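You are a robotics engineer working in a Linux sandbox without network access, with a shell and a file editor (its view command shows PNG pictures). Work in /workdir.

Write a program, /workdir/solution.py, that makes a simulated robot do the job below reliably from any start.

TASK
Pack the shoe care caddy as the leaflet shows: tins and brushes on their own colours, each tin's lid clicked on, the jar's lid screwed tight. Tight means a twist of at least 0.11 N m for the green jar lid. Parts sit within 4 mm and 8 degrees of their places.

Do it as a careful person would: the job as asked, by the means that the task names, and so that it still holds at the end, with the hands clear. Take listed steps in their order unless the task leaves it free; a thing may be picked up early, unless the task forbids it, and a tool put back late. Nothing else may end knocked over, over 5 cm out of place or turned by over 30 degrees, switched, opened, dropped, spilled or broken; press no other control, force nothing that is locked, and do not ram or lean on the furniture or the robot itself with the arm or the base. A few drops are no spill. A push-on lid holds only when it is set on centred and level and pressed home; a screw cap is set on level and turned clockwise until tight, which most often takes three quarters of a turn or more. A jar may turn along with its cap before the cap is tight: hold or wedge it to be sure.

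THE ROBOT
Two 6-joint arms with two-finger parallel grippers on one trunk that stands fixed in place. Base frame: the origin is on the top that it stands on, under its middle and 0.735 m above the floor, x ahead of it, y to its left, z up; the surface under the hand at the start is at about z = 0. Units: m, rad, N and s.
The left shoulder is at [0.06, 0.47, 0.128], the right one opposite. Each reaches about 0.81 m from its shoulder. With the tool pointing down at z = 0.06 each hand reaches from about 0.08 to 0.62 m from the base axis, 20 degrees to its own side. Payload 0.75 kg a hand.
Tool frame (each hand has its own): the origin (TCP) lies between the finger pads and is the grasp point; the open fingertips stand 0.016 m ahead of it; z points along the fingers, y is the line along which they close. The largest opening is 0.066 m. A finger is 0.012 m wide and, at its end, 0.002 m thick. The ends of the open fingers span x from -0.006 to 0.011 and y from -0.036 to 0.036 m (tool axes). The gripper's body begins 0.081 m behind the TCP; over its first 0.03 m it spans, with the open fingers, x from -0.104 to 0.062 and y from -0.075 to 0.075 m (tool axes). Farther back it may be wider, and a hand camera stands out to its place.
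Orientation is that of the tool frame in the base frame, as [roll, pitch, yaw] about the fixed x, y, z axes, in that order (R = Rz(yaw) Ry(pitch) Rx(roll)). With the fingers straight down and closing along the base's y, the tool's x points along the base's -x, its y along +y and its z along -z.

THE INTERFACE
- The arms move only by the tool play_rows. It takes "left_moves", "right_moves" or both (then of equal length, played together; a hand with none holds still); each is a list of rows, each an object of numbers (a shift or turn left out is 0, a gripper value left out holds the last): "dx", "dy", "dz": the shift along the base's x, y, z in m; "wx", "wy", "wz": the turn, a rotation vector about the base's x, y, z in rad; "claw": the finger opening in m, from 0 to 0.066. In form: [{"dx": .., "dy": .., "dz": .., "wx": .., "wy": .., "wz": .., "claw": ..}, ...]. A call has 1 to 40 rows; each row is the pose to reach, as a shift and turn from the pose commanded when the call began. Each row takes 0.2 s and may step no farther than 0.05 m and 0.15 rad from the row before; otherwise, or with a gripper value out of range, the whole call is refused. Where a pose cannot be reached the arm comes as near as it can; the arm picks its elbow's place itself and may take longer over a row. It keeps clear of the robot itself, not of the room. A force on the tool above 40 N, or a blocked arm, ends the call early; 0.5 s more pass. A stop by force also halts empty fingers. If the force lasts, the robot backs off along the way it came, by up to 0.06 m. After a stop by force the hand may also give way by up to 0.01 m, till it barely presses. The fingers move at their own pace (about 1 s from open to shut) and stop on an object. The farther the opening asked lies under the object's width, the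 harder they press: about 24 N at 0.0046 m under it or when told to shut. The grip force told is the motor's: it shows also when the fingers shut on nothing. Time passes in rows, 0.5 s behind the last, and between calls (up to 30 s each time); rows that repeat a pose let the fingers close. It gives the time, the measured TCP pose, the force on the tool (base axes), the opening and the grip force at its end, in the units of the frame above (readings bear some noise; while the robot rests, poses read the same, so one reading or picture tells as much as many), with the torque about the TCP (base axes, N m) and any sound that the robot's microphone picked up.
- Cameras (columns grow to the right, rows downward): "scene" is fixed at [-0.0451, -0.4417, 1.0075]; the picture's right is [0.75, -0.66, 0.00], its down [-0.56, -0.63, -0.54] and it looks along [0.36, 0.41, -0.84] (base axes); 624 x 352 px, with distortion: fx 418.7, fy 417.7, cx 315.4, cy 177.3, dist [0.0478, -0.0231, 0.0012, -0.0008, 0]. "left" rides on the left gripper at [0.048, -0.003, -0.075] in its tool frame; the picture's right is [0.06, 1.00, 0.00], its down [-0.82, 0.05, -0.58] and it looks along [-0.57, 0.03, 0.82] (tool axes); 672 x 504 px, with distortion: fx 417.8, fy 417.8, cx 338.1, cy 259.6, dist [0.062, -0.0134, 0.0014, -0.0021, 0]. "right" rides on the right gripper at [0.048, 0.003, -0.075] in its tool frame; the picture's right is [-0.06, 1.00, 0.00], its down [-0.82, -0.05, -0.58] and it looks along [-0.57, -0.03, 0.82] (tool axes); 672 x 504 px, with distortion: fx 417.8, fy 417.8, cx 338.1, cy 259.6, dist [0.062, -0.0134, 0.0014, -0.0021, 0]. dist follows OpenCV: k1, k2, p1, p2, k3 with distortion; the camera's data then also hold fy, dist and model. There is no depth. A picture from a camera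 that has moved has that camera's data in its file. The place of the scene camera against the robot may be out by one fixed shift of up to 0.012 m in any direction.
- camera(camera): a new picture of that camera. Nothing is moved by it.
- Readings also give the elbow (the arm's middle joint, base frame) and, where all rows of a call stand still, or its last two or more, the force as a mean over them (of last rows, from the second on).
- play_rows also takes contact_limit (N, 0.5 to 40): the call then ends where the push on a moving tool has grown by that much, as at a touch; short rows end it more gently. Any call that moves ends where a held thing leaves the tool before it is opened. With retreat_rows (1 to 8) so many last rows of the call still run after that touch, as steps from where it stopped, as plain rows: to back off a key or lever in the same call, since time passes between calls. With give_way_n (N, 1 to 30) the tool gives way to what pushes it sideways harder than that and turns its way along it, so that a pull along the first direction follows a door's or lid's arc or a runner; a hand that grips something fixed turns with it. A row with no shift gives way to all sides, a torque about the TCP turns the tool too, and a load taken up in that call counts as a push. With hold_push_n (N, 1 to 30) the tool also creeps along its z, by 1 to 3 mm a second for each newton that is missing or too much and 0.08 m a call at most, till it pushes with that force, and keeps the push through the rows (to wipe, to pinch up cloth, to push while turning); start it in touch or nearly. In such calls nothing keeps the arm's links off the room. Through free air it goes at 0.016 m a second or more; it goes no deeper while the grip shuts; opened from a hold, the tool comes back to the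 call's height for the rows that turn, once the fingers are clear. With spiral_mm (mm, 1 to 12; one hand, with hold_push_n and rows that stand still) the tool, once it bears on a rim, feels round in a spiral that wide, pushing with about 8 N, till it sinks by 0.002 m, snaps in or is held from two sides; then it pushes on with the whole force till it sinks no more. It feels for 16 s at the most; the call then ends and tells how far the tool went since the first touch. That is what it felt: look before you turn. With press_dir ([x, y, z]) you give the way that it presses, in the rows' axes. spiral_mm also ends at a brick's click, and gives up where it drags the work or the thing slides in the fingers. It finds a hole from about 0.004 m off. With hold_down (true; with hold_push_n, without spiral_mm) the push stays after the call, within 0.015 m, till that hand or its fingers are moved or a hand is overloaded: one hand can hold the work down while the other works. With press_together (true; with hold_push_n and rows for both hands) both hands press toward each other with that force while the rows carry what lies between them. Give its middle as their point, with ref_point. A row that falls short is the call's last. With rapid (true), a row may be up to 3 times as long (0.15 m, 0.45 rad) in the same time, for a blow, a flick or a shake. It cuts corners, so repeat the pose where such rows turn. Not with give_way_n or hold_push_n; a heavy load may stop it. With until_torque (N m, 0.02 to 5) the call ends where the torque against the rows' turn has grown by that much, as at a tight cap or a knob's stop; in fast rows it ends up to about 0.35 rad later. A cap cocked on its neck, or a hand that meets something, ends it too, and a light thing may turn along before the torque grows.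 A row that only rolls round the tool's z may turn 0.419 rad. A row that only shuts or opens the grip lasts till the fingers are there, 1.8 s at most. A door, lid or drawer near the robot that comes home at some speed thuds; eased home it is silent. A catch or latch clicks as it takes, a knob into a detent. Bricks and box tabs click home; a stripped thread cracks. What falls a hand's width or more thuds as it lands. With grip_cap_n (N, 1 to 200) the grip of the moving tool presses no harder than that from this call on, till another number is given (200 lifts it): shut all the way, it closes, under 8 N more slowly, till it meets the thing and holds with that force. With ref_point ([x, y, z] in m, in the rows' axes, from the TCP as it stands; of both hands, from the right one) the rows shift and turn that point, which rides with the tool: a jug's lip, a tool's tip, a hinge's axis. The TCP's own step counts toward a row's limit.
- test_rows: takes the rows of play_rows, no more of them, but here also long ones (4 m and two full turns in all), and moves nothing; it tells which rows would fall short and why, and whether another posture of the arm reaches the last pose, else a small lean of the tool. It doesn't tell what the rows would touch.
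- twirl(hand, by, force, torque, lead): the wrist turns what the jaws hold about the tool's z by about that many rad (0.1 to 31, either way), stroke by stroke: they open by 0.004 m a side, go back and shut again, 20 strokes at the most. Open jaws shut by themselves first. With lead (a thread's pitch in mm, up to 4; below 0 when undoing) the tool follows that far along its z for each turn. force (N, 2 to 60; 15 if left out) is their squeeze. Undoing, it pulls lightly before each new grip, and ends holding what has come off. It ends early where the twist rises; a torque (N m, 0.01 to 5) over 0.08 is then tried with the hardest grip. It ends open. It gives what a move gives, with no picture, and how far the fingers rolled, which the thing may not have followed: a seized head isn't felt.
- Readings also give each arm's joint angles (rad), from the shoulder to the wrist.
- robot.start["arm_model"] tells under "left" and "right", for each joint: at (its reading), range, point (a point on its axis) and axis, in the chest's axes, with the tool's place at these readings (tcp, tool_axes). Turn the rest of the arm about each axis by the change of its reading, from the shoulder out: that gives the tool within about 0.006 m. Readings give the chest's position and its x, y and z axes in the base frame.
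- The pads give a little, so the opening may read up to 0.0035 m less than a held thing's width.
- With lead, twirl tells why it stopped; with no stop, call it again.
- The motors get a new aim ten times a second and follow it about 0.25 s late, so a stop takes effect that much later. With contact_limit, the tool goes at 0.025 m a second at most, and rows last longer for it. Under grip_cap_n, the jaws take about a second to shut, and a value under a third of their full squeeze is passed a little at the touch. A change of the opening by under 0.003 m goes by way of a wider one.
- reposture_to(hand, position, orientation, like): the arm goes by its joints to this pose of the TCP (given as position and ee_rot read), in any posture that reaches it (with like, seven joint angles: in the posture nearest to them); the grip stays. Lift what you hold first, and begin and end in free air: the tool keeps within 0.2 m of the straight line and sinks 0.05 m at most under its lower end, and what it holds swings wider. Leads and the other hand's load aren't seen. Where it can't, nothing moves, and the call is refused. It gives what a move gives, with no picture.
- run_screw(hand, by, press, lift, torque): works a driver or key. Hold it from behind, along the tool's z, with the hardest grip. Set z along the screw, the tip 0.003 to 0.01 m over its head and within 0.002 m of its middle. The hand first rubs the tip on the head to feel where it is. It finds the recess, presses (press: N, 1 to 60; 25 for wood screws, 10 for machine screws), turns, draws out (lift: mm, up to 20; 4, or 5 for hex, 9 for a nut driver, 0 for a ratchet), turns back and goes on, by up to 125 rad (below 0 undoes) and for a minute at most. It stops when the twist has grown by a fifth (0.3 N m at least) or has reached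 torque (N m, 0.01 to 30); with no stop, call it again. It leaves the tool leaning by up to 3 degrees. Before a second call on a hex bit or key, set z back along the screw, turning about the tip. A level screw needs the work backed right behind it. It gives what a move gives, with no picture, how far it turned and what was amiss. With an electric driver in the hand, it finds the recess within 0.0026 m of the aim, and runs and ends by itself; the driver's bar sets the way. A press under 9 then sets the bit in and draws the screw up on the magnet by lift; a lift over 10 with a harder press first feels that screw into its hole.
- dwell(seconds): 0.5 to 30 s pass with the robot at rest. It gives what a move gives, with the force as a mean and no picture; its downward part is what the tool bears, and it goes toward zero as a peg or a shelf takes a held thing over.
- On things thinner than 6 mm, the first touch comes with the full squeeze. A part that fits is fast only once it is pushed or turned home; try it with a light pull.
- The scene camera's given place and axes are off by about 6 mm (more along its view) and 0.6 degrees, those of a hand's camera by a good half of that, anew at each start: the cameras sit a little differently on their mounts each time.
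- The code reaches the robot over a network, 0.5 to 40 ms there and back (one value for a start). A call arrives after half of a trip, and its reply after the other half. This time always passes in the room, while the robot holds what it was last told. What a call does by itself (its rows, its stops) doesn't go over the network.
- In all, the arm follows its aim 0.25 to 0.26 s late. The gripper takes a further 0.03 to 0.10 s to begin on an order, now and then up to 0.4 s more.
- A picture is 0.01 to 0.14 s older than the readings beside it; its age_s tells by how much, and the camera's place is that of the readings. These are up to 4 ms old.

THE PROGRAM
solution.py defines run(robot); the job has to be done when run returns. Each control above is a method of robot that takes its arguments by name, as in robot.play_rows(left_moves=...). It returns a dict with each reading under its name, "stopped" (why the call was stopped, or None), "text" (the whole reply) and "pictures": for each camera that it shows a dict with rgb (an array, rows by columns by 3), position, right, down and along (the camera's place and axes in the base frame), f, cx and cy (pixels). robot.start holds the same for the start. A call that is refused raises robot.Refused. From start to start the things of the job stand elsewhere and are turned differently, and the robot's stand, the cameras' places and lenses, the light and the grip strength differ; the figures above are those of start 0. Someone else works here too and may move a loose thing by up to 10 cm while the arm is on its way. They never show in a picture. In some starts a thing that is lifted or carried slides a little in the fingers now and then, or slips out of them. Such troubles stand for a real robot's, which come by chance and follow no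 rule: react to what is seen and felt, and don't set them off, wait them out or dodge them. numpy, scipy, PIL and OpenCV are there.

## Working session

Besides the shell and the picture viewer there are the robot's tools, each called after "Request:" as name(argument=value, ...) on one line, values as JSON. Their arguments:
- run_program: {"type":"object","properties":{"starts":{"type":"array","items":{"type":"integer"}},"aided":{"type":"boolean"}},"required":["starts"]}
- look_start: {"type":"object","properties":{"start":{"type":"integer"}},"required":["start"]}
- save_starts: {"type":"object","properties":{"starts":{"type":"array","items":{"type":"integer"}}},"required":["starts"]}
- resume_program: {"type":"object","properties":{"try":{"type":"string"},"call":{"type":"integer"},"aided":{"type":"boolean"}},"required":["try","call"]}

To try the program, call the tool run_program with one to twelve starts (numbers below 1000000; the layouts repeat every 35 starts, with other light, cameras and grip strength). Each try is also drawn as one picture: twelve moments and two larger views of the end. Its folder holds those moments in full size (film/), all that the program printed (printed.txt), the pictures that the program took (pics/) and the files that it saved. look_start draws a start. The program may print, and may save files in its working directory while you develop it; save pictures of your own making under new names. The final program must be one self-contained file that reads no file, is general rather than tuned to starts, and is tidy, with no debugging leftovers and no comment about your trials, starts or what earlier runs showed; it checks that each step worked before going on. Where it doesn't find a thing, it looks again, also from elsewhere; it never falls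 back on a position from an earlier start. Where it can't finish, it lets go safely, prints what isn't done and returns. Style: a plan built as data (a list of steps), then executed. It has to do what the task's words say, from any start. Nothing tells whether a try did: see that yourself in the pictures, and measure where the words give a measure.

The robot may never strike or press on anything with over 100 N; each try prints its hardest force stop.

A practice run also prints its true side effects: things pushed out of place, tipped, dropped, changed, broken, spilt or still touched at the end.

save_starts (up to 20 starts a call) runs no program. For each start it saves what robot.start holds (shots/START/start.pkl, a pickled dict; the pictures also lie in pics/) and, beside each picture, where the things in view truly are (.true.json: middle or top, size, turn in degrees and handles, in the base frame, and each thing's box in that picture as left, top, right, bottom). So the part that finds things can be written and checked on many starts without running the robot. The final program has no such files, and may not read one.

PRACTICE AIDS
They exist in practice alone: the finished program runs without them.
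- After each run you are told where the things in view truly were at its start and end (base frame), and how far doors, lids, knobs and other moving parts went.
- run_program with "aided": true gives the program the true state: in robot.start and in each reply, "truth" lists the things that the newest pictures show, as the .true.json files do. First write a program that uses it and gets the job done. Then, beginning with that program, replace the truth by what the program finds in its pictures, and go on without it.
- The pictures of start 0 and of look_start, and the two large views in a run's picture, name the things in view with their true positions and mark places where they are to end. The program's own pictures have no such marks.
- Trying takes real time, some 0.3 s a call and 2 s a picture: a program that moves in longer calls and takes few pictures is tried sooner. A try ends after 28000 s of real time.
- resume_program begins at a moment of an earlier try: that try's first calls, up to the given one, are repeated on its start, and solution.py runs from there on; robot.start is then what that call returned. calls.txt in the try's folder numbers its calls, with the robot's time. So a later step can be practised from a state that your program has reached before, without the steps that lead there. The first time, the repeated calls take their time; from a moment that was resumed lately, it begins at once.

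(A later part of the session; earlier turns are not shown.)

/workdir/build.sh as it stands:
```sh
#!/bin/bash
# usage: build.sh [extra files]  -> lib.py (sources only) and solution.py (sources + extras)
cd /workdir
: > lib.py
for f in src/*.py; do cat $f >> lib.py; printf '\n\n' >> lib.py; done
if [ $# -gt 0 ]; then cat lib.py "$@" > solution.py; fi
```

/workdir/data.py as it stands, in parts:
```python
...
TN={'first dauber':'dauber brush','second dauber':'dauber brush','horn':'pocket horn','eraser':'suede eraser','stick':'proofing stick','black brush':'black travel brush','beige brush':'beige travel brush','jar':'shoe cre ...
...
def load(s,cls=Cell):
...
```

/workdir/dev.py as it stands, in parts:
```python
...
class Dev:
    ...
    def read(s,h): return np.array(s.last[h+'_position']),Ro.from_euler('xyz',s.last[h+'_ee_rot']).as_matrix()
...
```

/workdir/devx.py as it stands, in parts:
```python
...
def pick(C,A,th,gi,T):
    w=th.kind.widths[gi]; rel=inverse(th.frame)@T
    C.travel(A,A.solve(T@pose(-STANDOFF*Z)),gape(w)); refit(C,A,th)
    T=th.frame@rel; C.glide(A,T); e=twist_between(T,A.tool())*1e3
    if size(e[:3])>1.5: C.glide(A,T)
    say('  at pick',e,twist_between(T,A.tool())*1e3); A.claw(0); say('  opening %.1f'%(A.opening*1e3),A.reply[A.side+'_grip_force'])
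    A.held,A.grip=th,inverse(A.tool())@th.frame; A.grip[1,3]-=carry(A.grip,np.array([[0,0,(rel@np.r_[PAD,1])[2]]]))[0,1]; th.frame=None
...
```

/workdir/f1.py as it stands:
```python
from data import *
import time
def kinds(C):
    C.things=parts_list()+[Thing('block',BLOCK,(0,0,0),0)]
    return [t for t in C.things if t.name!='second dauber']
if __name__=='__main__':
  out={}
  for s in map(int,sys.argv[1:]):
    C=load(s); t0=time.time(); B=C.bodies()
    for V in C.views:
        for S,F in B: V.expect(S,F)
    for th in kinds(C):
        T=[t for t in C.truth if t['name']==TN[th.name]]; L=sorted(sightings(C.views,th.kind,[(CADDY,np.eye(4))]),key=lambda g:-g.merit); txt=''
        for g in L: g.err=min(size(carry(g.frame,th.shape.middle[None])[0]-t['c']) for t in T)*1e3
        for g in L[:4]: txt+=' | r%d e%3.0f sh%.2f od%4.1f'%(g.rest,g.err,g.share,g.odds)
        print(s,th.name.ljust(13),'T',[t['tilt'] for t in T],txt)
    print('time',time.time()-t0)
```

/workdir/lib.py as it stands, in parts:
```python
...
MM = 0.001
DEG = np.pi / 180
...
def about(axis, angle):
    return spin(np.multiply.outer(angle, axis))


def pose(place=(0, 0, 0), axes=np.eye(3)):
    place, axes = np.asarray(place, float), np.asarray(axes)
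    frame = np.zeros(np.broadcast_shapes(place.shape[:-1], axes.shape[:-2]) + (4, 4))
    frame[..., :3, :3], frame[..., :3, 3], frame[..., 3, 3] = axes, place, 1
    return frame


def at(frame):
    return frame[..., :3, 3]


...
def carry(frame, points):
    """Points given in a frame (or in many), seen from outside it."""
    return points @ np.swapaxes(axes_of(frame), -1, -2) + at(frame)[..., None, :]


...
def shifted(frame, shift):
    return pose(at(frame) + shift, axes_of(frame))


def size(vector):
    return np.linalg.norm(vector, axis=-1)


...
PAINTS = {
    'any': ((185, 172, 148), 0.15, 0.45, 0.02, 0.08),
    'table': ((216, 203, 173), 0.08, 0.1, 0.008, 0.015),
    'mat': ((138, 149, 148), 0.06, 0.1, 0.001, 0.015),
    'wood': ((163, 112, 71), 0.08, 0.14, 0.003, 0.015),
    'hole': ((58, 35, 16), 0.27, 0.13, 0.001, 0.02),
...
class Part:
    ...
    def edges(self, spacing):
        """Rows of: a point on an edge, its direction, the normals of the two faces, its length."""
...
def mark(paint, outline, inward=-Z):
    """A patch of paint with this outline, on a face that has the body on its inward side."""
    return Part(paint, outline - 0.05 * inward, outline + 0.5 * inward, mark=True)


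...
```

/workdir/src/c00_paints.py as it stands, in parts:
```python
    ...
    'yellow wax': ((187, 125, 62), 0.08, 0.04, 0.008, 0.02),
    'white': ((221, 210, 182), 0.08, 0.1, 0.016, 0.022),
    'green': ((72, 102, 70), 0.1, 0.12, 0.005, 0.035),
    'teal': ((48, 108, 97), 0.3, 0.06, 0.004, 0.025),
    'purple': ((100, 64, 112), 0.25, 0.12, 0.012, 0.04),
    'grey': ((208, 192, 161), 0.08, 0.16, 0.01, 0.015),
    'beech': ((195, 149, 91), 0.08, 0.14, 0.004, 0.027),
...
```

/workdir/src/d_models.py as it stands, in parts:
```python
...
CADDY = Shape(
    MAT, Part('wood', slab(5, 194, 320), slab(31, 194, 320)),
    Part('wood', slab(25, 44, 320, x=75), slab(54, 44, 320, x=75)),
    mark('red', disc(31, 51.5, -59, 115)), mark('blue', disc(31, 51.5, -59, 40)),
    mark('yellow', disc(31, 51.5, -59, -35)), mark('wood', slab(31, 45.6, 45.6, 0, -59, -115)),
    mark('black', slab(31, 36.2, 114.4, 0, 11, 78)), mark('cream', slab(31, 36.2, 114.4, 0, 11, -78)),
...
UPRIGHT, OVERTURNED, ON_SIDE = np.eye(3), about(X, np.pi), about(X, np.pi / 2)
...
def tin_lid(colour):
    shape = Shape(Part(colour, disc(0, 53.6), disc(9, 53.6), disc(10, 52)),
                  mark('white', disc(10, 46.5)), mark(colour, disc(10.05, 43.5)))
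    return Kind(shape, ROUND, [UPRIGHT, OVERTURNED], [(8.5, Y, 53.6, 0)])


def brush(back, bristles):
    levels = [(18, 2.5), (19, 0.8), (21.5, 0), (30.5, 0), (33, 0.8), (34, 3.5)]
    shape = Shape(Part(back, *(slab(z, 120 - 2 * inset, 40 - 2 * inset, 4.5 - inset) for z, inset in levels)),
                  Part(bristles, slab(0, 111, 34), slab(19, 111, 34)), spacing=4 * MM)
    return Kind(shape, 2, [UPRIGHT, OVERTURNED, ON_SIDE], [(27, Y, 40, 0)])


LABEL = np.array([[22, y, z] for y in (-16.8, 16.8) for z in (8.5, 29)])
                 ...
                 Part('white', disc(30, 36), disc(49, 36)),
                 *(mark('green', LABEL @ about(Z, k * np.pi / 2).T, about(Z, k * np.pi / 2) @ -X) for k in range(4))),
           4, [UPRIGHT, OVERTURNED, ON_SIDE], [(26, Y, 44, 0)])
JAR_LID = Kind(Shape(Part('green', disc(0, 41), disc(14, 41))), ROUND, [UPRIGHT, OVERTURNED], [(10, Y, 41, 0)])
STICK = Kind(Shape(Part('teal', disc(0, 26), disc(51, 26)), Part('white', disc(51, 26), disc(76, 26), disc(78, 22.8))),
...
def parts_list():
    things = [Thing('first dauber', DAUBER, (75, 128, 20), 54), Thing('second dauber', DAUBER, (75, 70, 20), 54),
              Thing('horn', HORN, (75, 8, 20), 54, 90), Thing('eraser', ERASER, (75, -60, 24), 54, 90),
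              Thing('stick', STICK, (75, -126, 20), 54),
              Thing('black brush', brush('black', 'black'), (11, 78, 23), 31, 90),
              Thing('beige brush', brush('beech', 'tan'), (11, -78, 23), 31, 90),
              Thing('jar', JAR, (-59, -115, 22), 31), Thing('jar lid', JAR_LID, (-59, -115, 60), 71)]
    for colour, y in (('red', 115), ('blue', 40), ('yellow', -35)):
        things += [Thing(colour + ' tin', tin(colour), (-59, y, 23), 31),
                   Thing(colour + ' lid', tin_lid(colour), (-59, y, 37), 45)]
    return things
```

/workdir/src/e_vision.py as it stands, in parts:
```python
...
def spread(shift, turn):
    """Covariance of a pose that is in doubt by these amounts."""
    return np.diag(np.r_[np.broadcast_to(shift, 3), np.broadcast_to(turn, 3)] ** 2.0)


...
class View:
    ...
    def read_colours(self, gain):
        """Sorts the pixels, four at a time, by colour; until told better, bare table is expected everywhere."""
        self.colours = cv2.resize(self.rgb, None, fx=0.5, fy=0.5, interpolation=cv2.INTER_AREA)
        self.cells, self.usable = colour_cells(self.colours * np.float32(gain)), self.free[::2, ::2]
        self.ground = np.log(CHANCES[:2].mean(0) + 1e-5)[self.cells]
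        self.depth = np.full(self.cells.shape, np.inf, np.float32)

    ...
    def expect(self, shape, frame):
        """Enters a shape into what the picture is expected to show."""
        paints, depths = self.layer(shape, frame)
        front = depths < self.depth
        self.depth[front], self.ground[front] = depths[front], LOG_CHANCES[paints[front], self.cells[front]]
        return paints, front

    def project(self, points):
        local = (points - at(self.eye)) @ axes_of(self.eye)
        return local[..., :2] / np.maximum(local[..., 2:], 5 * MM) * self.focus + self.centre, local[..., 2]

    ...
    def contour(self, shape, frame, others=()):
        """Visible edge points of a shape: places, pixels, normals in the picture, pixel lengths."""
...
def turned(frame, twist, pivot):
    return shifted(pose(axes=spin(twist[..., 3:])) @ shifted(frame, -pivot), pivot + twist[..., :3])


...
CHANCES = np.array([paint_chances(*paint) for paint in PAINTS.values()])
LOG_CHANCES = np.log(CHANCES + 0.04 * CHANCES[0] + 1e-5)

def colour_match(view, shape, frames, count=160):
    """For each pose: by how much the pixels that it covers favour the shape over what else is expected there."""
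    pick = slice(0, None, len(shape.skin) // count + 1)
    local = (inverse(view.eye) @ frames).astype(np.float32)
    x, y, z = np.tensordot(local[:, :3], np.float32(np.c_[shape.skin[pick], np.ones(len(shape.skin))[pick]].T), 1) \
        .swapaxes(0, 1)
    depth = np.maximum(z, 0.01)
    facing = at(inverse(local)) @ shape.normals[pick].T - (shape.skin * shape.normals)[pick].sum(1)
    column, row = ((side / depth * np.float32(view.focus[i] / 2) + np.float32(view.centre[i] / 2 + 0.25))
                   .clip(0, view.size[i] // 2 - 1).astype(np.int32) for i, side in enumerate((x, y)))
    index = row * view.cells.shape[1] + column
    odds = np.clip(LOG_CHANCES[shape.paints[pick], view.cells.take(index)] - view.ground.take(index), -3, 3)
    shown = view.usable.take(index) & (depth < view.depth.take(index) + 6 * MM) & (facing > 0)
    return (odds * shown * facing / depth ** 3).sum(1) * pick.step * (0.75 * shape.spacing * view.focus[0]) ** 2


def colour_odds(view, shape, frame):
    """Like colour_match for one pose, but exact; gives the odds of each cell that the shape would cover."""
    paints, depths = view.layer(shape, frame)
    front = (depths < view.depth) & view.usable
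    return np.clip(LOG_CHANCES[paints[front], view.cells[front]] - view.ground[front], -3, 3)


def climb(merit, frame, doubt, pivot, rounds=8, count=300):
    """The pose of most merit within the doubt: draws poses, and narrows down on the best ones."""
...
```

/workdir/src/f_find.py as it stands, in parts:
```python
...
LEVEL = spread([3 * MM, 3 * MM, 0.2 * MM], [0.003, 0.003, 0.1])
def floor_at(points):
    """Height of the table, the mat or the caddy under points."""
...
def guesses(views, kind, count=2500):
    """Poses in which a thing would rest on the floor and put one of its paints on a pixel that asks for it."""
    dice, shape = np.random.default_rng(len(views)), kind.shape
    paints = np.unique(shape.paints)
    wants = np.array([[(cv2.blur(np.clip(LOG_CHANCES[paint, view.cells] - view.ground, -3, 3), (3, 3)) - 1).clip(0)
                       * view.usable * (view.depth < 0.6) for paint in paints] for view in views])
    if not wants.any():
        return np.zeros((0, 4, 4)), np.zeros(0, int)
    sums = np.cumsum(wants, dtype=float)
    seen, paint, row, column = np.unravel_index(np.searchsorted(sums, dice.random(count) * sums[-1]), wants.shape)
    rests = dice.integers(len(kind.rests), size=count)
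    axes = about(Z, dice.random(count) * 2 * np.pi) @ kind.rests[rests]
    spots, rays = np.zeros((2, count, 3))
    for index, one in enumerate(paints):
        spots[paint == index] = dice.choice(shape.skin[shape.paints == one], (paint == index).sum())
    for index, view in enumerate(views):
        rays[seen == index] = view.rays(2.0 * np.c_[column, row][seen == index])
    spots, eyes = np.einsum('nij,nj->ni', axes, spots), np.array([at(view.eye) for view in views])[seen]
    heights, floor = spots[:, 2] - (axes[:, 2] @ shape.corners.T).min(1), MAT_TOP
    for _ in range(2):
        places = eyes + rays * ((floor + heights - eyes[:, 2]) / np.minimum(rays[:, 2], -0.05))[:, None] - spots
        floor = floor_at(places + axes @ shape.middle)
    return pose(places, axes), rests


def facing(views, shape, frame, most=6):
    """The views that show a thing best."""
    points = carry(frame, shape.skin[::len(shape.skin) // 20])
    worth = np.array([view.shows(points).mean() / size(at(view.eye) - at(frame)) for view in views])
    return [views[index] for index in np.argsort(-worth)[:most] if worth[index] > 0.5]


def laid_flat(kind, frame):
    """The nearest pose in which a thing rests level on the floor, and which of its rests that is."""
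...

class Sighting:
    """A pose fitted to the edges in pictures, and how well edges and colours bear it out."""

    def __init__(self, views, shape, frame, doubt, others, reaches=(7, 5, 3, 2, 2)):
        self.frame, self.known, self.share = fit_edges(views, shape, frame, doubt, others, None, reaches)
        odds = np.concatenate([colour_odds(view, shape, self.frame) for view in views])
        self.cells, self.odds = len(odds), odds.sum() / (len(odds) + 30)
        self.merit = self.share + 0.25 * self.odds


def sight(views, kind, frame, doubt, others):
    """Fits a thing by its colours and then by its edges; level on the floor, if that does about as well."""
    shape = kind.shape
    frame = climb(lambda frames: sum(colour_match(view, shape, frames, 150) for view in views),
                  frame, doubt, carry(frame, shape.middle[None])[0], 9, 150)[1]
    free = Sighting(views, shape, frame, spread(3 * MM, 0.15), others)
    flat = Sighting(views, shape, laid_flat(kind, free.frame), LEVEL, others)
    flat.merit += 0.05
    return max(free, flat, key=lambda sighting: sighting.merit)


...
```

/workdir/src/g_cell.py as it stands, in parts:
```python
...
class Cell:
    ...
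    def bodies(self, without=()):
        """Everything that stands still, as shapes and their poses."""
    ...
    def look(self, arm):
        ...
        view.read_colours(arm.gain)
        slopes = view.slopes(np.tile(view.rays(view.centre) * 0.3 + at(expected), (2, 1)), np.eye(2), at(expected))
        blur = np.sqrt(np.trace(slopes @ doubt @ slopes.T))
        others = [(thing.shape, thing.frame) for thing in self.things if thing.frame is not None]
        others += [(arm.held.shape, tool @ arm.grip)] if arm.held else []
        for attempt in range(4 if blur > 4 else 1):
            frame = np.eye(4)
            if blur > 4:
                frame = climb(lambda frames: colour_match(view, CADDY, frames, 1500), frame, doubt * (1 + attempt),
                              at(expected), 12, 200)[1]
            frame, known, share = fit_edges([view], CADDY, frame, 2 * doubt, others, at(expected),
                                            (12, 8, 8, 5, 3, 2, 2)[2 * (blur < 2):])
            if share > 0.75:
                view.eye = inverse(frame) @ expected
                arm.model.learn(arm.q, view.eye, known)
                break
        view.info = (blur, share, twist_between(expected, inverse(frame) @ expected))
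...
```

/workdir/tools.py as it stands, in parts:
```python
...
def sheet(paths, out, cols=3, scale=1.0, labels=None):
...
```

```bash
cd /workdir && cat > /tmp/ed.py <<'E'
s=open('src/e_vision.py').read()
s=s.replace("LOG_CHANCES = np.log(CHANCES + 0.04 * CHANCES[0] + 1e-5)","LOG_CHANCES = np.log(CHANCES + 0.03 * CHANCES[0] + 1e-5)\nLOG_GROUNDS = np.log(CHANCES + 0.05 * CHANCES[0] + 0.3 * CHANCES[3:].mean(0) + 1e-5)")
s=s.replace("depths[front], LOG_CHANCES[paints[front]","depths[front], LOG_GROUNDS[paints[front]")
s=s.replace("np.log(CHANCES[:2].mean(0) + 1e-5)[self.cells]","LOG_GROUNDS[:2].max(0)[self.cells]")
s=s.replace('''    return (odds * shown * facing / depth ** 3).sum(1) * pick.step * (0.75 * shape.spacing * view.focus[0]) ** 2''','''    areas = shown * facing / depth ** 3 * (pick.step * (0.75 * shape.spacing * view.focus[0]) ** 2)
    return np.array([(odds * areas).sum(1), areas.sum(1)])''')
s=s.replace('"""For each pose: by how much the pixels that it covers favour the shape over what else is expected there."""','"""For each pose: by how much the cells it covers favour the shape over what else is expected, and their number."""')
open('src/e_vision.py','w').write(s)
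s=open('src/g_cell.py').read()
s=s.replace("colour_match(view, CADDY, frames, 1500)","colour_match(view, CADDY, frames, 1500)[0]")
open('src/g_cell.py','w').write(s)
s=open('src/c00_paints.py').read()
s=s.replace("    'tan':","    'soot': ((28, 26, 21), 0.35, 0.15, 0.001, 0.02),\n    'tan':")
open('src/c00_paints.py','w').write(s)
s=open('src/d_models.py').read()
s=s.replace("brush('black', 'black')","brush('black', 'soot')")
open('src/d_models.py','w').write(s)
s=open('src/f_find.py').read()
a=s.index('def sight(')
s=s[:a]+'''def sight(views, kind, frame, others, spot=0.01, turn=0.4):
    """Fits a thing by its colours and then by its edges; level on the floor, if that does about as well."""
    def fitted(frame, doubt, freedom):
        frame = climb(lambda frames: sum(colour_match(view, shape, frames, 150)[0] for view in views),
                      frame, doubt, carry(frame, shape.middle[None])[0], 7, 120)[1]
        return Sighting(views, shape, frame, freedom, others)

    shape = kind.shape
    flat = fitted(frame, spread([spot, spot, 1e-4], [1e-3, 1e-3, turn]), LEVEL)
    uneven = np.ptp(floor_at(carry(flat.frame, shape.corners))) > 0
    if flat.share > 0.8 and not uneven:
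        return flat
    free = fitted(flat.frame, spread(4 * MM, 0.15), spread(3 * MM, 0.1))
    again = Sighting(views, shape, laid_flat(kind, free.frame), LEVEL, others)
    free.merit -= 0.03 if uneven else 0.12
    return max(flat, free, again, key=lambda sighting: sighting.merit)


def sightings(views, kind, others, places=2):
    """The likeliest few places and ways for a thing to lie."""
    shape, found = kind.shape, []
    frames, rests = guesses(views, kind)
    odds, cells = sum(colour_match(view, shape, frames, 40) for view in views)
    merits, middles = odds / (cells + 1e5 * shape.reach ** 2), carry(frames, shape.middle[None])[:, 0]
    for _ in range(places):
        if not len(merits) or merits.max() <= 0:
            break
        near = size(middles - middles[merits.argmax()]) < shape.reach + 0.01
        for rest in np.unique(rests[near & (merits > 0.4 * merits.max())]):
            frame = frames[np.where(near & (rests == rest), merits, 0).argmax()]
            best = facing(views, shape, frame)
            if best:
                found.append(sight(best, kind, frame, others))
                found[-1].merit -= 0.1 * (rest > 0)
                found[-1].rest = rest
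        merits[near] = 0
    return found
'''
open('src/f_find.py','w').write(s)
E
python3 /tmp/ed.py; ./build.sh
cat > f8.py <<'E'
from data import *
from f1 import kinds
import time
P=pickle.load(open('poses.pkl','rb'))
for s in map(int,sys.argv[1:]):
    C=load(s); kinds(C); t0=time.time(); B=C.bodies(); txt=''; res=[]
    for V in C.views:
        for S,F in B: V.expect(S,F)
    for least,places in((1.15,1),(1.0,2),(.8,3)):
        oth=[(CADDY,np.eye(4))]+[(t.shape,t.frame) for t in C.things if t.frame is not None]
        cand={k:sightings(C.views,k,oth,places) for k in {t.kind:0 for t in C.things if t.frame is None}}
        for g,k in sorted(((g,k) for k in cand for g in cand[k]),key=lambda e:-e[0].merit):
            th=next((t for t in C.things if t.kind is k and t.frame is None),None)
            if th is None or g.merit<least: continue
            o=np.concatenate([colour_odds(V,k.shape,g.frame) for V in facing(C.views,k.shape,g.frame)])
            if o.sum()<.6*g.odds*g.cells: continue
            th.frame=g.frame
            for V in C.views: V.expect(k.shape,g.frame)
            t=min([t for t in C.truth if t['name']==TN[th.name]],key=lambda t:size(carry(g.frame,th.shape.middle[None])[0]-t['c'])); e=size(carry(g.frame,th.shape.middle[None])[0]-t['c'])*1e3; tl=np.arccos(g.frame[2,2].clip(-1,1))/DEG
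            res.append(g.merit)
            if (e>2.5 or abs(tl-t['tilt'])>4 or g.merit<1.05) and th.name!='horn': txt+='\n    %s e%.0f tilt %.0f/%d sh%.2f od%.1f m%.2f'%(th.name,e,tl,t['tilt'],g.share,g.odds,g.merit)
    print(s,'time %.0f'%(time.time()-t0),'missing',[t.name for t in C.things if t.frame is None],txt,flush=True)
E
cat > par.sh <<'E'
#!/bin/bash
export OMP_NUM_THREADS=1 OPENBLAS_NUM_THREADS=1
python3 $1 0 1 2 3 5 6 > /tmp/a.txt 2>&1 & python3 $1 8 9 12 21 27 29 >/tmp/b.txt 2>&1; wait; cat /tmp/a.txt /tmp/b.txt
E
chmod +x par.sh; ./par.sh f8.py
```

```text
0 time 20 missing ['horn', 'eraser', 'stick', 'jar'] 
    beige brush e1 tilt 79/81 sh0.66 od2.4 m1.03
1 time 18 missing ['eraser', 'jar'] 
    beige brush e3 tilt 5/10 sh0.42 od2.0 m0.88
2 time 15 missing ['black brush'] 
    yellow lid e1 tilt 6/15 sh0.78 od2.5 m1.37
3 time 18 missing ['stick', 'black brush', 'jar'] 
    yellow lid e1 tilt 165/15 sh0.88 od2.5 m1.38
    beige brush e3 tilt 7/0 sh0.70 od2.4 m1.26
5 time 19 missing ['second dauber', 'horn', 'eraser', 'black brush'] 
    yellow lid e0 tilt 180/0 sh0.93 od2.9 m1.54
6 time 17 missing ['horn'] 
    yellow lid e1 tilt 166/14 sh0.90 od2.9 m1.49
    beige brush e2 tilt 6/0 sh0.80 od2.5 m1.31
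    black brush e2 tilt 5/0 sh0.62 od2.4 m1.19
    stick e1 tilt 90/90 sh0.74 od1.3 m0.96
8 time 12 missing ['eraser'] 
    yellow lid e0 tilt 180/0 sh0.95 od2.8 m1.55
    blue lid e1 tilt 10/15 sh0.77 od2.3 m1.31
    blue tin e3 tilt 0/0 sh0.75 od1.5 m1.12
9 time 17 missing ['second dauber', 'horn', 'stick'] 
    yellow lid e1 tilt 180/0 sh0.97 od2.9 m1.47
    red lid e1 tilt 180/0 sh0.88 od1.6 m1.19
    eraser e1 tilt 90/90 sh0.79 od1.0 m0.93
12 time 21 missing ['horn', 'stick', 'jar'] 
    yellow lid e1 tilt 180/0 sh0.88 od2.8 m1.48
    jar lid e3 tilt 0/0 sh0.69 od2.5 m1.31
    second dauber e2 tilt 1/0 sh0.66 od1.6 m1.02
    black brush e2 tilt 11/6 sh0.63 od1.8 m1.06
    eraser e10 tilt 90/90 sh0.67 od1.5 m0.94
21 time 22 missing ['second dauber', 'eraser', 'stick', 'jar'] 
    yellow lid e1 tilt 166/13 sh0.89 od2.5 m1.38
27 time 20 missing ['eraser', 'stick', 'jar'] 
    red lid e0 tilt 163/17 sh0.87 od1.8 m1.18
29 time 22 missing ['stick', 'jar'] 
    blue lid e5 tilt 180/12 sh0.73 od2.6 m1.29
    jar lid e1 tilt 0/0 sh0.54 od2.0 m1.03
```

```bash
cd /workdir && cat > f9.py <<'E'
from data import *
from f1 import kinds
from tools import sheet
P=pickle.load(open('poses.pkl','rb')); s=int(sys.argv[1])
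C=load(s); K={t.name:t for t in kinds(C)}; B=C.bodies(); ims=[]; names=list(PAINTS)
for V in C.views:
    for S,F in B: V.expect(S,F)
for i in (0,4,7,9,10,11,15,16,19,20,21,22,23,17,5):
    V=C.views[i]; o=np.stack([np.clip(np.max([LOG_CHANCES[names.index(n)][V.cells] for n in ns],0)-V.ground,0,3)*V.usable*(V.depth<.6) for ns in(('white','grey'),('teal','green','purple'),('black','soot','bristle'))],-1)
    ims+=[V.colours[::-1,::-1,::-1].copy(),np.uint8(o*85)[::-1,::-1].copy()]
sheet(ims,'v/a.png',cols=6,scale=.95)
E
python3 f9.py 3
```

```text
(no output)
```

View /workdir/v/a.png

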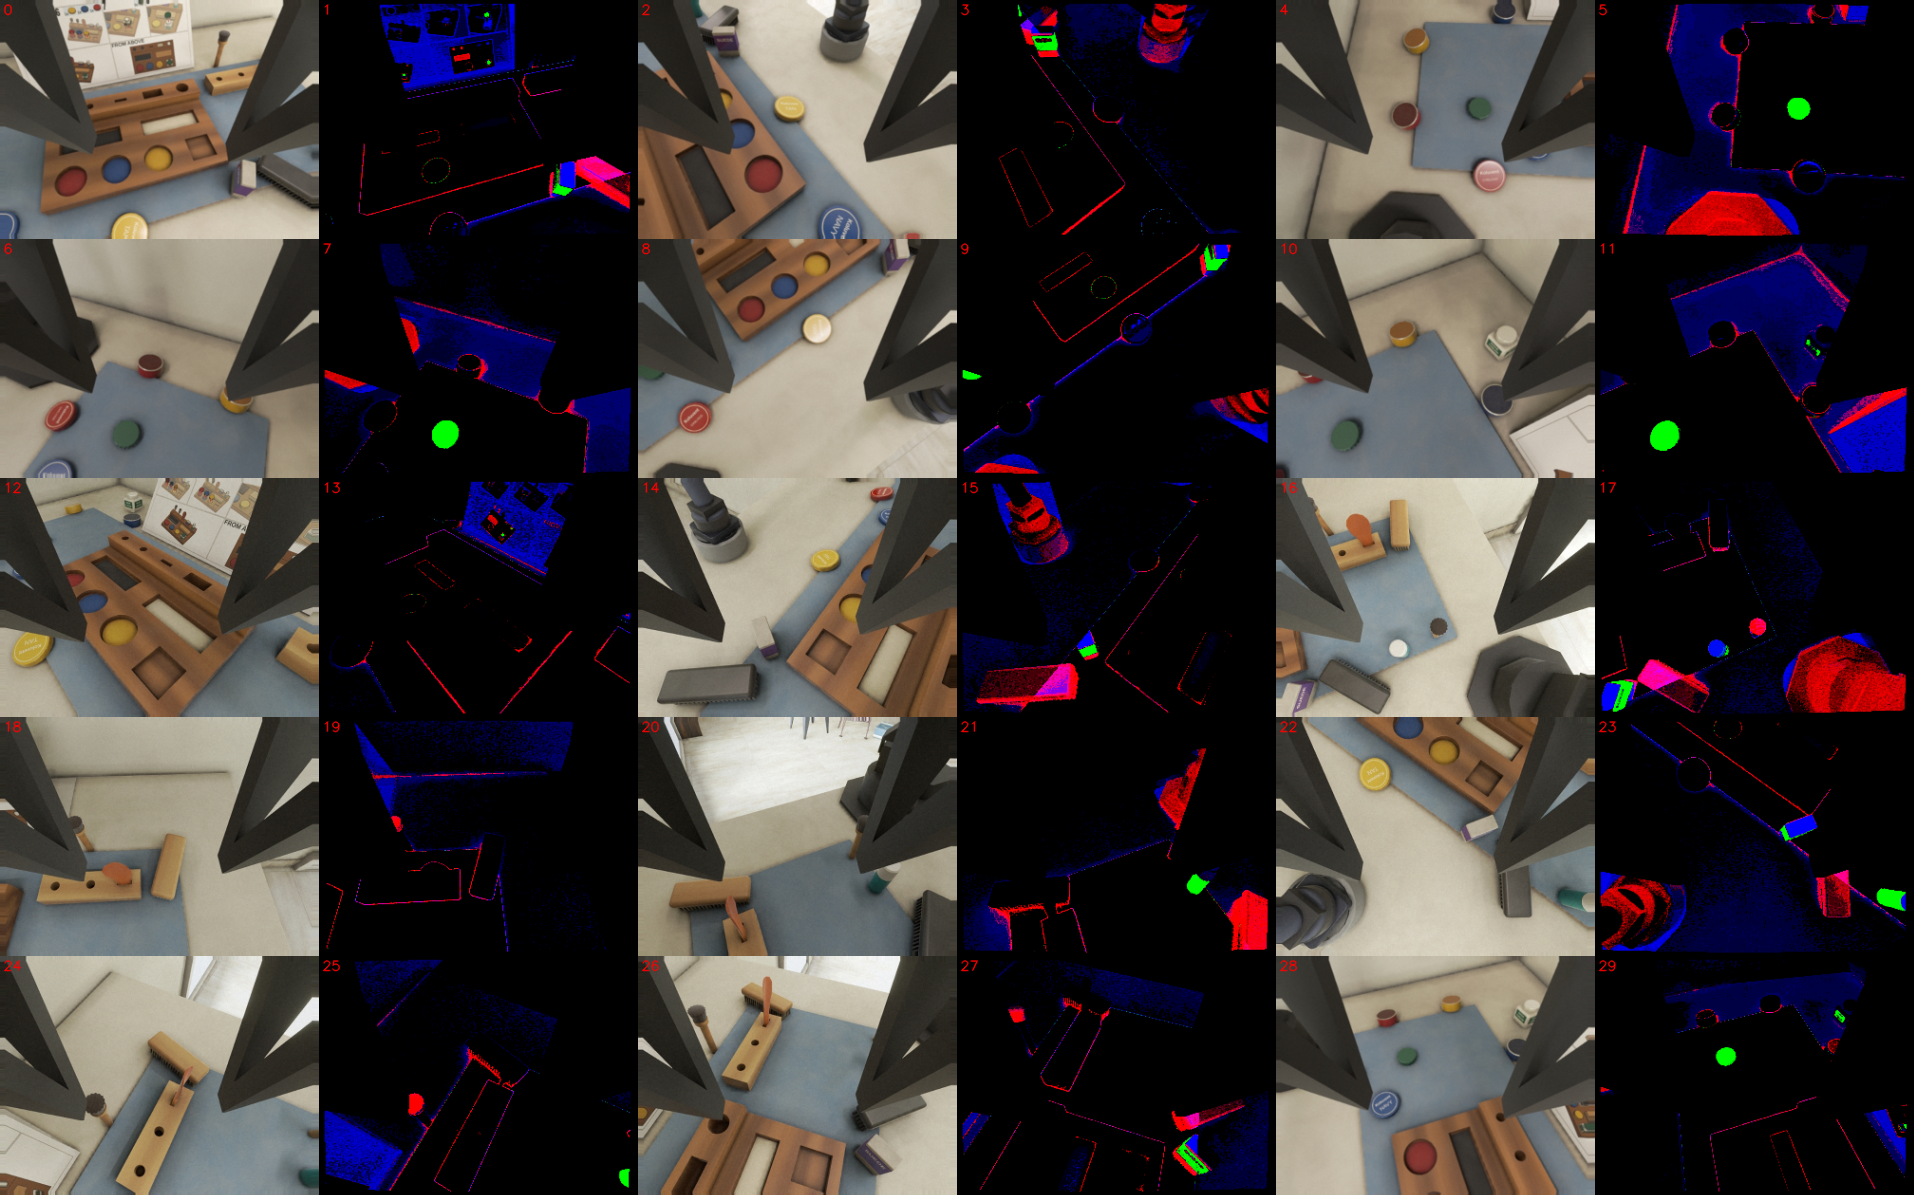

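```bash
cd /workdir && cat > /tmp/ed.py <<'E'
s=open('src/e_vision.py').read()
s=s.replace("0.3 * CHANCES[3:].mean(0) + 1e-5)","0.3 * CHANCES[3:].mean(0) + 1e-5)\nLOG_GROUNDS[0] = LOG_GROUNDS[[list(PAINTS).index(name) for name in ('any', 'table', 'white', 'black', 'soot')]].max(0)")
s=s.replace("LOG_GROUNDS[:2].max(0)[self.cells]","LOG_GROUNDS[0][self.cells]")
open('src/e_vision.py','w').write(s)
s=open('src/d_models.py').read()
s=s.replace("ROUND, [UPRIGHT, OVERTURNED], [(8.5","ROUND, [UPRIGHT], [(8.5").replace("ROUND, [UPRIGHT, OVERTURNED], [(10,","ROUND, [UPRIGHT], [(10,")
open('src/d_models.py','w').write(s)
s=open('src/f_find.py').read()
s=s.replace("    sums = np.cumsum(wants, dtype=float)","    sums = np.cumsum(wants / (wants.sum((0, 2, 3), keepdims=True) + 100), dtype=float)")
a=s.index('class Sighting')
s=s[:a]+'''def tipped(shape, frame):
    """The pose that a thing takes when it tips off an edge under it; None if it would stay level."""
    tilts = np.multiply.outer(np.arange(0, 26) * DEG, [X, Y, -X, -Y]).reshape(-1, 3)
    frames = turned(frame, np.c_[0 * tilts, tilts], carry(frame, shape.middle[None])[0])
    points = carry(frames, shape.edges[:, :3])
    rises = (floor_at(points) - points[..., 2]).max(1)
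    best = (rises - 3 * MM * size(tilts)).argmin()
    return shifted(frames[best], rises[best] * Z) if size(tilts[best]) > 2.5 * DEG else None


'''+s[a:]
a=s.index('def sight('); b=s.index('def sightings')
s=s[:a]+'''def sight(views, kind, frame, others, spot=0.01, turn=0.4):
    """Fits a thing by its colours and then by its edges: level, tipped off an edge or, failing that, anyhow."""
    def fitted(frame, shift, tilt, turn):
        frame = climb(lambda frames: sum(colour_match(view, shape, frames, 150)[0] for view in views),
                      frame, spread(shift, [tilt, tilt, turn]), carry(frame, shape.middle[None])[0], 7, 120)[1]
        return Sighting(views, shape, frame, spread(np.minimum(shift, 3 * MM), [tilt, tilt, 0.1]), others)

    shape = kind.shape
    tries = [fitted(frame, [spot, spot, 1e-4], 1e-3, turn)]
    frame = tipped(shape, tries[0].frame)
    if frame is not None:
        tries.append(fitted(frame, [3 * MM, 3 * MM, MM], 0.03, 0.1))
    best = max(tries, key=lambda sighting: sighting.merit)
    if best.share < 0.75:
        tries.append(fitted(best.frame, [4 * MM] * 3, 0.12, 0.15))
        tries[-1].merit -= 0.1
        tries.append(Sighting(views, shape, laid_flat(kind, tries[-1].frame), LEVEL, others))
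    return max(tries, key=lambda sighting: sighting.merit)


'''+s[b:]
open('src/f_find.py','w').write(s)
E
python3 /tmp/ed.py; ./build.sh; ./par.sh f8.py
```

```text
0 time 13 missing ['horn', 'beige brush'] 
    eraser e10 tilt 90/90 sh0.65 od1.1 m0.81
1 time 15 missing ['jar'] 
    eraser e1 tilt 94/95 sh0.78 od1.4 m1.03
2 time 15 missing [] 
    black brush e1 tilt 8/8 sh0.65 od0.9 m0.86
3 time 17 missing ['second dauber', 'black brush', 'jar'] 
    beige brush e2 tilt 0/0 sh0.45 od2.1 m0.98
5 time 14 missing ['second dauber', 'horn', 'eraser'] 
    black brush e2 tilt 0/0 sh0.61 od1.5 m0.99
6 time 11 missing ['horn'] 
    black brush e1 tilt 5/0 sh0.58 od2.4 m1.08
8 time 11 missing [] 
    beige brush e3 tilt 12/9 sh0.61 od2.3 m1.20
    blue tin e3 tilt 0/0 sh0.75 od1.5 m1.12
9 time 13 missing ['second dauber'] 
12 time 16 missing ['horn', 'jar'] 
    red tin e3 tilt 0/0 sh0.70 od1.8 m1.15
    black brush e2 tilt 12/6 sh0.64 od1.8 m1.09
    second dauber e0 tilt 0/0 sh0.63 od1.6 m1.03
    eraser e10 tilt 90/90 sh0.67 od1.5 m0.94
21 time 14 missing ['second dauber', 'eraser', 'jar'] 
27 time 14 missing [] 
    jar e0 tilt 0/0 sh0.63 od1.1 m0.91
29 time 10 missing [] 
```

```bash
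cd /workdir && cat > f10.py <<'E'
from data import *
from f1 import kinds
from tools import sheet
P=pickle.load(open('poses.pkl','rb')); ims=[]; lab=[]
for arg in sys.argv[1:]:
    s,name=arg.split(':'); s=int(s); C=load(s); K={t.name:t for t in kinds(C)}; kind=K[name].kind; S=kind.shape
    for V in C.views:
        for b in C.bodies()+[(K[n].shape,F) for n,F in P[s] if n!=name]: V.expect(*b)
    fr,rs=guesses(C.views,kind); o,c=sum(colour_match(V,S,fr,40) for V in C.views); m=o/(c+1e5*S.reach**2); mid=carry(fr,S.middle[None])[:,0]
    for n,F in P[s]:
        if n!=name: continue
        vs=facing(C.views,S,F); g=Sighting(vs,S,F,LEVEL,[(CADDY,np.eye(4))]); near=size(mid-carry(F,S.middle[None]))<.02; ot,ct=sum(colour_match(V,S,F[None],40) for V in C.views)[:,0]
        print(arg,at(F)*1e3,'true sh %.2f od %.1f cells %d m %.2f'%(g.share,g.odds,g.cells,ot/(ct+1e5*S.reach**2)),'guesses near',near.sum(),'best near %.2f'%m[near].max(initial=-9),'best %.2f'%m.max(),mid[m.argmax()]*1e3)
        if len(vs)>4 and g.merit>1.3: continue
        for V in (vs+[vs[0]]*4)[:4]:
            c_,d=V.project(carry(F,S.middle[None])); r=S.reach*418/d[0]*1.3; k=110/r; Rm=-k*np.eye(2)
            M=np.c_[Rm,110-Rm@c_[0]]; im=cv2.warpAffine(V.rgb[...,::-1].copy(),M,(220,220),flags=cv2.INTER_CUBIC)
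            for u in V.contour(S,F)[1]@Rm.T+M[:,2]: cv2.circle(im,tuple(np.rint(u*8).astype(int).tolist()),3,(0,255,0),-1,cv2.LINE_AA,3)
            ims.append(im); lab.append(arg)
sheet(ims,'v/a.png',cols=8,labels=lab)
E
python3 f10.py 3:jar 12:jar 21:jar "3:black brush" "3:first dauber" "5:first dauber" 5:eraser 21:eraser "9:first dauber" "21:first dauber"
```

```text
3:jar [262.7 347.   -0.8] true sh 0.61 od -0.5 cells 3229 m -0.40 guesses near 141 best near -0.25 best 1.30 [229.1  87.7  24.5]
12:jar [143.  -62.3   8. ] true sh 0.59 od 0.8 cells 5721 m 0.77 guesses near 411 best near 0.86 best 0.86 [138.3 -55.4  32.5]
21:jar [149.9  75.8   8.4] true sh 0.65 od 0.7 cells 6795 m 0.70 guesses near 570 best near 0.92 best 0.92 [149.6  77.   32.5]
3:black brush [-155.5 -237.     6.3] true sh 0.45 od 1.6 cells 11646 m 1.75 guesses near 182 best near 1.16 best 1.16 [-154.2 -242.    17. ]
3:first dauber [ 175.3 -265.3    0.1] true sh 0.78 od 1.8 cells 2368 m 1.06 guesses near 69 best near 1.95 best 1.95 [ 176.3 -265.9   52. ]
3:first dauber [-131.  -399.8    8.5] true sh 0.82 od 1.8 cells 560 m 1.19 guesses near 18 best near 0.04 best 1.95 [ 176.3 -265.9   52. ]
5:first dauber [-149.9 -321.7   14.7] true sh 0.78 od 2.2 cells 2510 m 2.19 guesses near 25 best near 0.40 best 1.99 [  67.5 -412.1   60. ]
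5:first dauber [  66.6 -413.5    6.8] true sh 0.70 od 1.9 cells 2753 m 1.51 guesses near 86 best near 1.99 best 1.99 [  67.5 -412.1   60. ]
5:eraser [-119.5 -461.9    0.9] true sh 0.81 od 0.2 cells 1923 m -0.14 guesses near 256 best near 0.19 best 0.75 [412.1 562.6  20. ]
21:eraser [ -20.7 -468.8    0.1] true sh 0.91 od 0.7 cells 1555 m 0.63 guesses near 297 best near 0.64 best 0.64 [ -18.2 -464.8   29. ]
9:first dauber [ -42.9 -455.5   -1.6] true sh 0.82 od 2.0 cells 1049 m 1.76 guesses near 76 best near 1.42 best 1.42 [ -43.4 -458.4   52. ]
9:first dauber [  57.2 -440.9    6. ] true sh 0.83 od 2.5 cells 2212 m 2.16 guesses near 51 best near 0.55 best 1.42 [ -43.4 -458.4   52. ]
21:first dauber [-108.6 -441.1    5.6] true sh 0.85 od 2.5 cells 809 m 1.60 guesses near 18 best near 0.44 best 1.31 [345.7 175.9   9.8]
21:first dauber [ 144.3 -168.9    6.7] true sh 0.77 od 1.5 cells 3548 m 1.77 guesses near 135 best near 1.19 best 1.31 [345.7 175.9   9.8]
```

View /workdir/v/a.png

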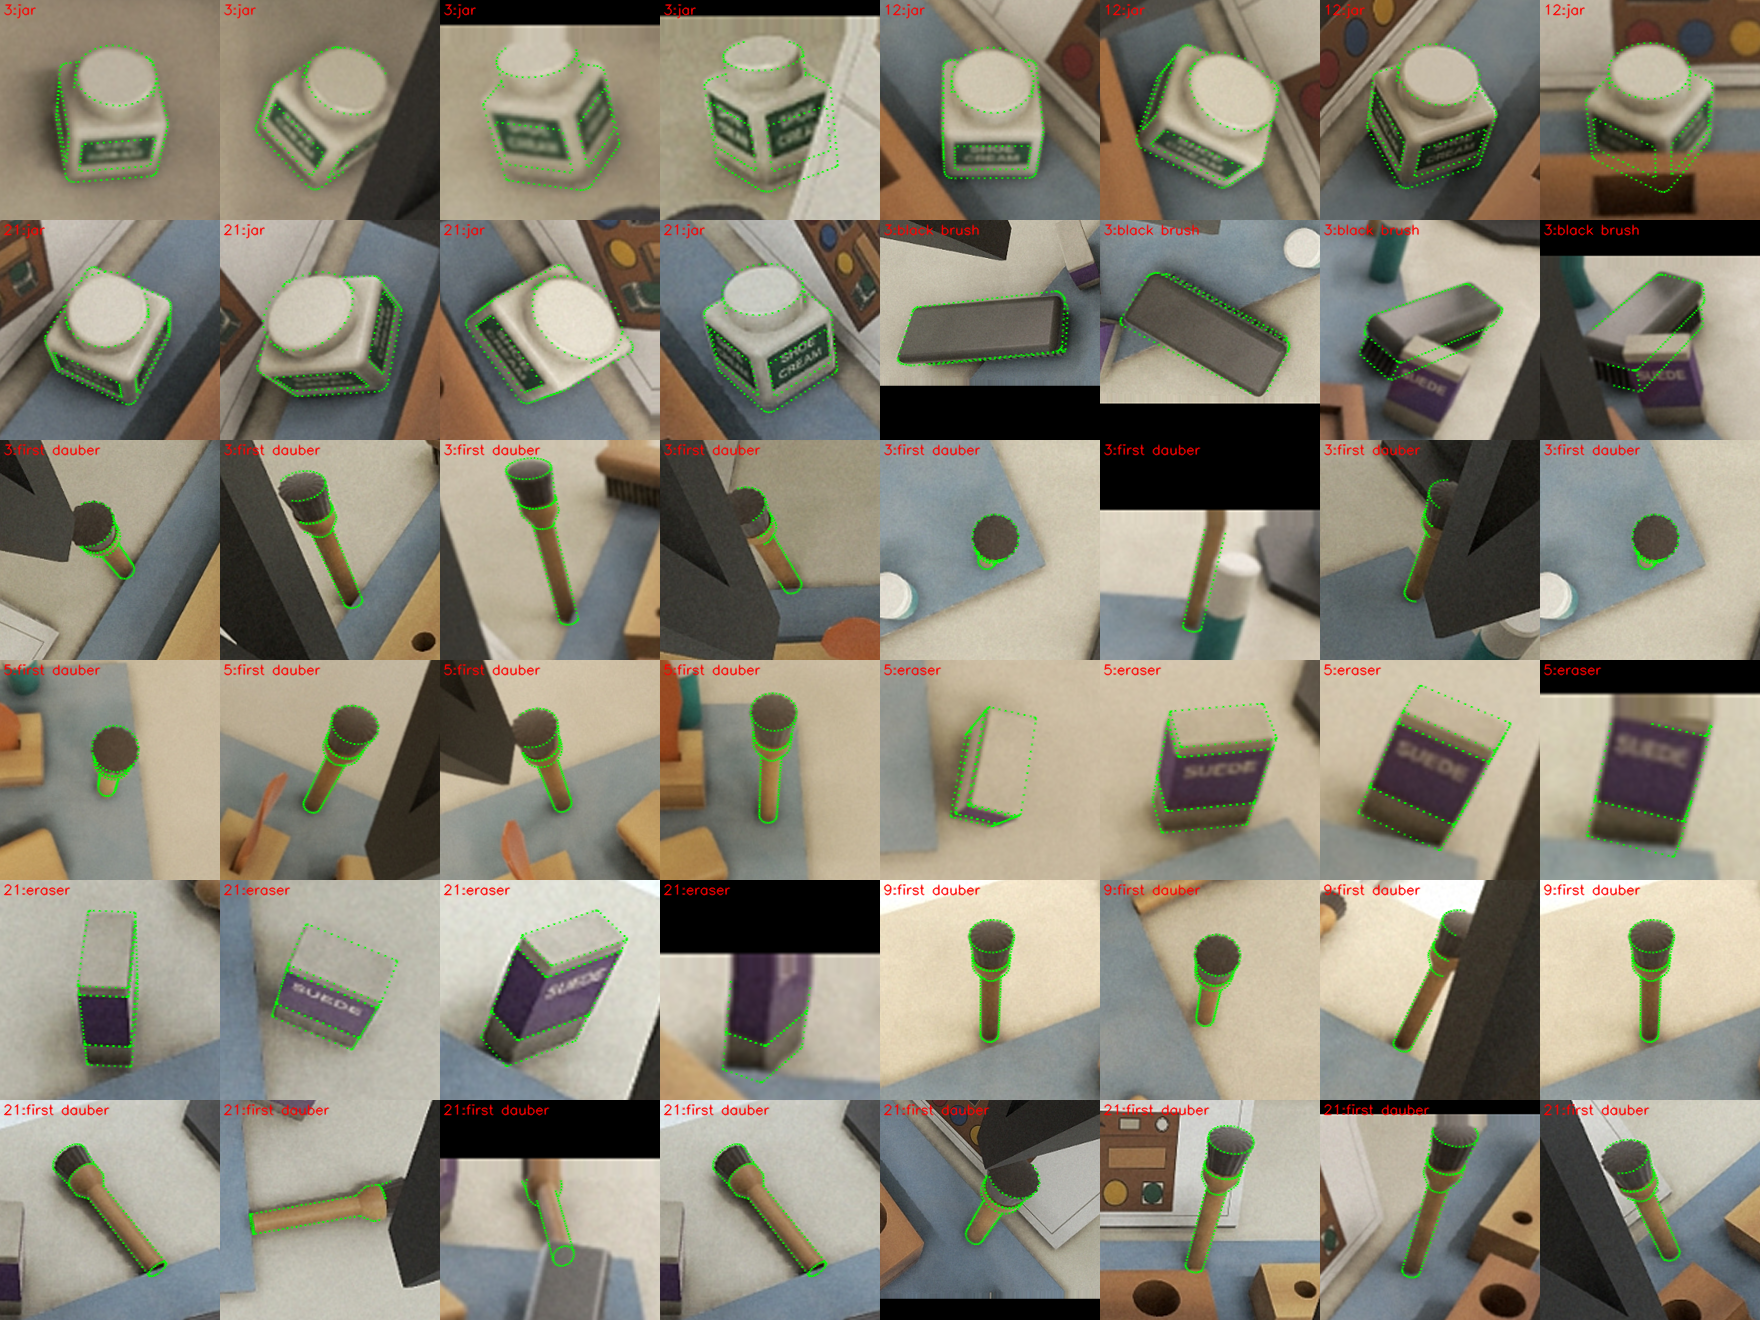

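```bash
cd /workdir && cat > /tmp/ed.py <<'E'
s=open('src/c00_paints.py').read()
s=s.replace("'white': ((221, 210, 182), 0.08, 0.1, 0.016, 0.022)","'white': ((221, 210, 184), 0.1, 0.2, 0.012, 0.02)")
s=s.replace("'grey': ((208, 192, 161), 0.08, 0.16, 0.01, 0.015)","'grey': ((208, 194, 164), 0.1, 0.35, 0.005, 0.018)")
s=s.replace("'purple': ((100, 64, 112), 0.25, 0.12, 0.012, 0.04)","'purple': ((92, 60, 104), 0.3, 0.14, 0.012, 0.035)")
s=s.replace("    'teal':","    'label': ((52, 78, 52), 0.2, 0.1, 0.04, 0.03),\n    'teal':")
open('src/c00_paints.py','w').write(s)
s=open('src/d_models.py').read()
s=s.replace("mark('green', LABEL","mark('label', LABEL")
open('src/d_models.py','w').write(s)
s=open('src/e_vision.py').read()
s=s.replace(", -3, 3)",", -2, 3)")
open('src/e_vision.py','w').write(s)
s=open('src/f_find.py').read()
a=s.index('def sightings')
s=s[:a]+'''def sightings(views, kind, others, count):
    """The likeliest few places and ways for a thing to lie."""
    def rate(frames):
        odds, cells = sum(colour_match(view, shape, frames, 60) for view in views)
        return odds / (cells + 5e4 * shape.reach ** 2)

    def apart(frames, frame):
        ends = np.outer([0, shape.high[2]], Z)
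        return size(carry(frames, ends) - carry(frame, ends)).max(-1) > 0.02

    shape, dice, seeds = kind.shape, np.random.default_rng(1), []
    frames = guesses(views, kind)
    merits = rate(frames) if len(frames) else np.zeros(1)
    while len(seeds) < 5 * count and merits.max() != 0 and np.isfinite(merits).any():
        seeds.append(frames[merits.argmax()])
        merits[~apart(frames, seeds[-1])] = -np.inf
    if not seeds:
        return []
    seeds = np.array(seeds)
    for reach in (1, 0.6, 0.3):
        twists = dice.normal(size=(len(seeds), 40, 6)) * [0.008, 0.008, 0, 0, 0, 0.4] * reach
        twists[:, 0] = 0
        frames = turned(seeds[:, None], twists, carry(seeds, shape.middle[None]))
        merits = rate(frames.reshape(-1, 4, 4)).reshape(len(seeds), -1)
        seeds, merits = frames[np.arange(len(seeds)), merits.argmax(1)], merits.max(1)
    found = []
    while len(found) < count and merits.max() > 0.1:
        frame = seeds[merits.argmax()]
        merits[~apart(seeds, frame)] = 0
        best = facing(views, shape, frame)
        if best:
            found.append(sight(best, kind, frame, others, 0.005, 0.2))
            found[-1].merit -= 0.1 * (frame[2, 2] < 0.9)
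    return found
'''
s=s.replace("return np.zeros((0, 4, 4)), np.zeros(0, int)","return np.zeros((0, 4, 4))").replace("return pose(places, axes), rests","return pose(places, axes)[(np.abs(places[:, :2]) < [0.39, 0.6]).all(1)]")
s=s.replace("    rests = dice.integers(len(kind.rests), size=count)\n    axes = about(Z, dice.random(count) * 2 * np.pi) @ kind.rests[rests]","    axes = about(Z, dice.random(count) * 2 * np.pi) @ dice.choice(kind.rests, count)")
open('src/f_find.py','w').write(s)
s=open('f8.py').read()
s=s.replace("((1.15,1),(1.0,2),(.8,3))","((1.15,3),(.95,4),(.7,6))").replace("g.merit<1.05","g.merit<.95")
open('f8.py','w').write(s)
E
python3 /tmp/ed.py; ./build.sh; ./par.sh f8.py
```

```text
0 time 15 missing [] 
1 time 17 missing ['jar'] 
2 time 14 missing [] 
    black brush e1 tilt 8/8 sh0.65 od0.9 m0.86
3 time 23 missing ['jar'] 
    black brush e1 tilt 7/8 sh0.52 od1.5 m0.90
    second dauber e464 tilt 86/0 sh0.23 od2.4 m0.73
5 time 19 missing [] 
    beige brush e1 tilt 4/0 sh0.76 od2.6 m1.30
    eraser e0 tilt 0/0 sh0.78 od0.4 m0.88
6 time 18 missing [] 
    beige brush e2 tilt 6/0 sh0.79 od2.5 m1.32
    second dauber e483 tilt 86/0 sh0.28 od2.4 m0.78
8 time 12 missing [] 
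    blue tin e3 tilt 0/0 sh0.75 od1.7 m1.18
9 time 18 missing [] 
    black brush e3 tilt 10/0 sh0.64 od2.5 m1.18
12 time 17 missing ['jar'] 
    jar lid e3 tilt 0/0 sh0.70 od2.5 m1.32
    red tin e3 tilt 0/0 sh0.69 od1.9 m1.16
    black brush e8 tilt 6/6 sh0.75 od1.7 m1.08
21 time 21 missing [] 
    jar e1 tilt 0/0 sh0.63 od0.7 m0.81
27 time 18 missing [] 
    jar e0 tilt 0/0 sh0.62 od1.1 m0.91
29 time 13 missing [] 
```

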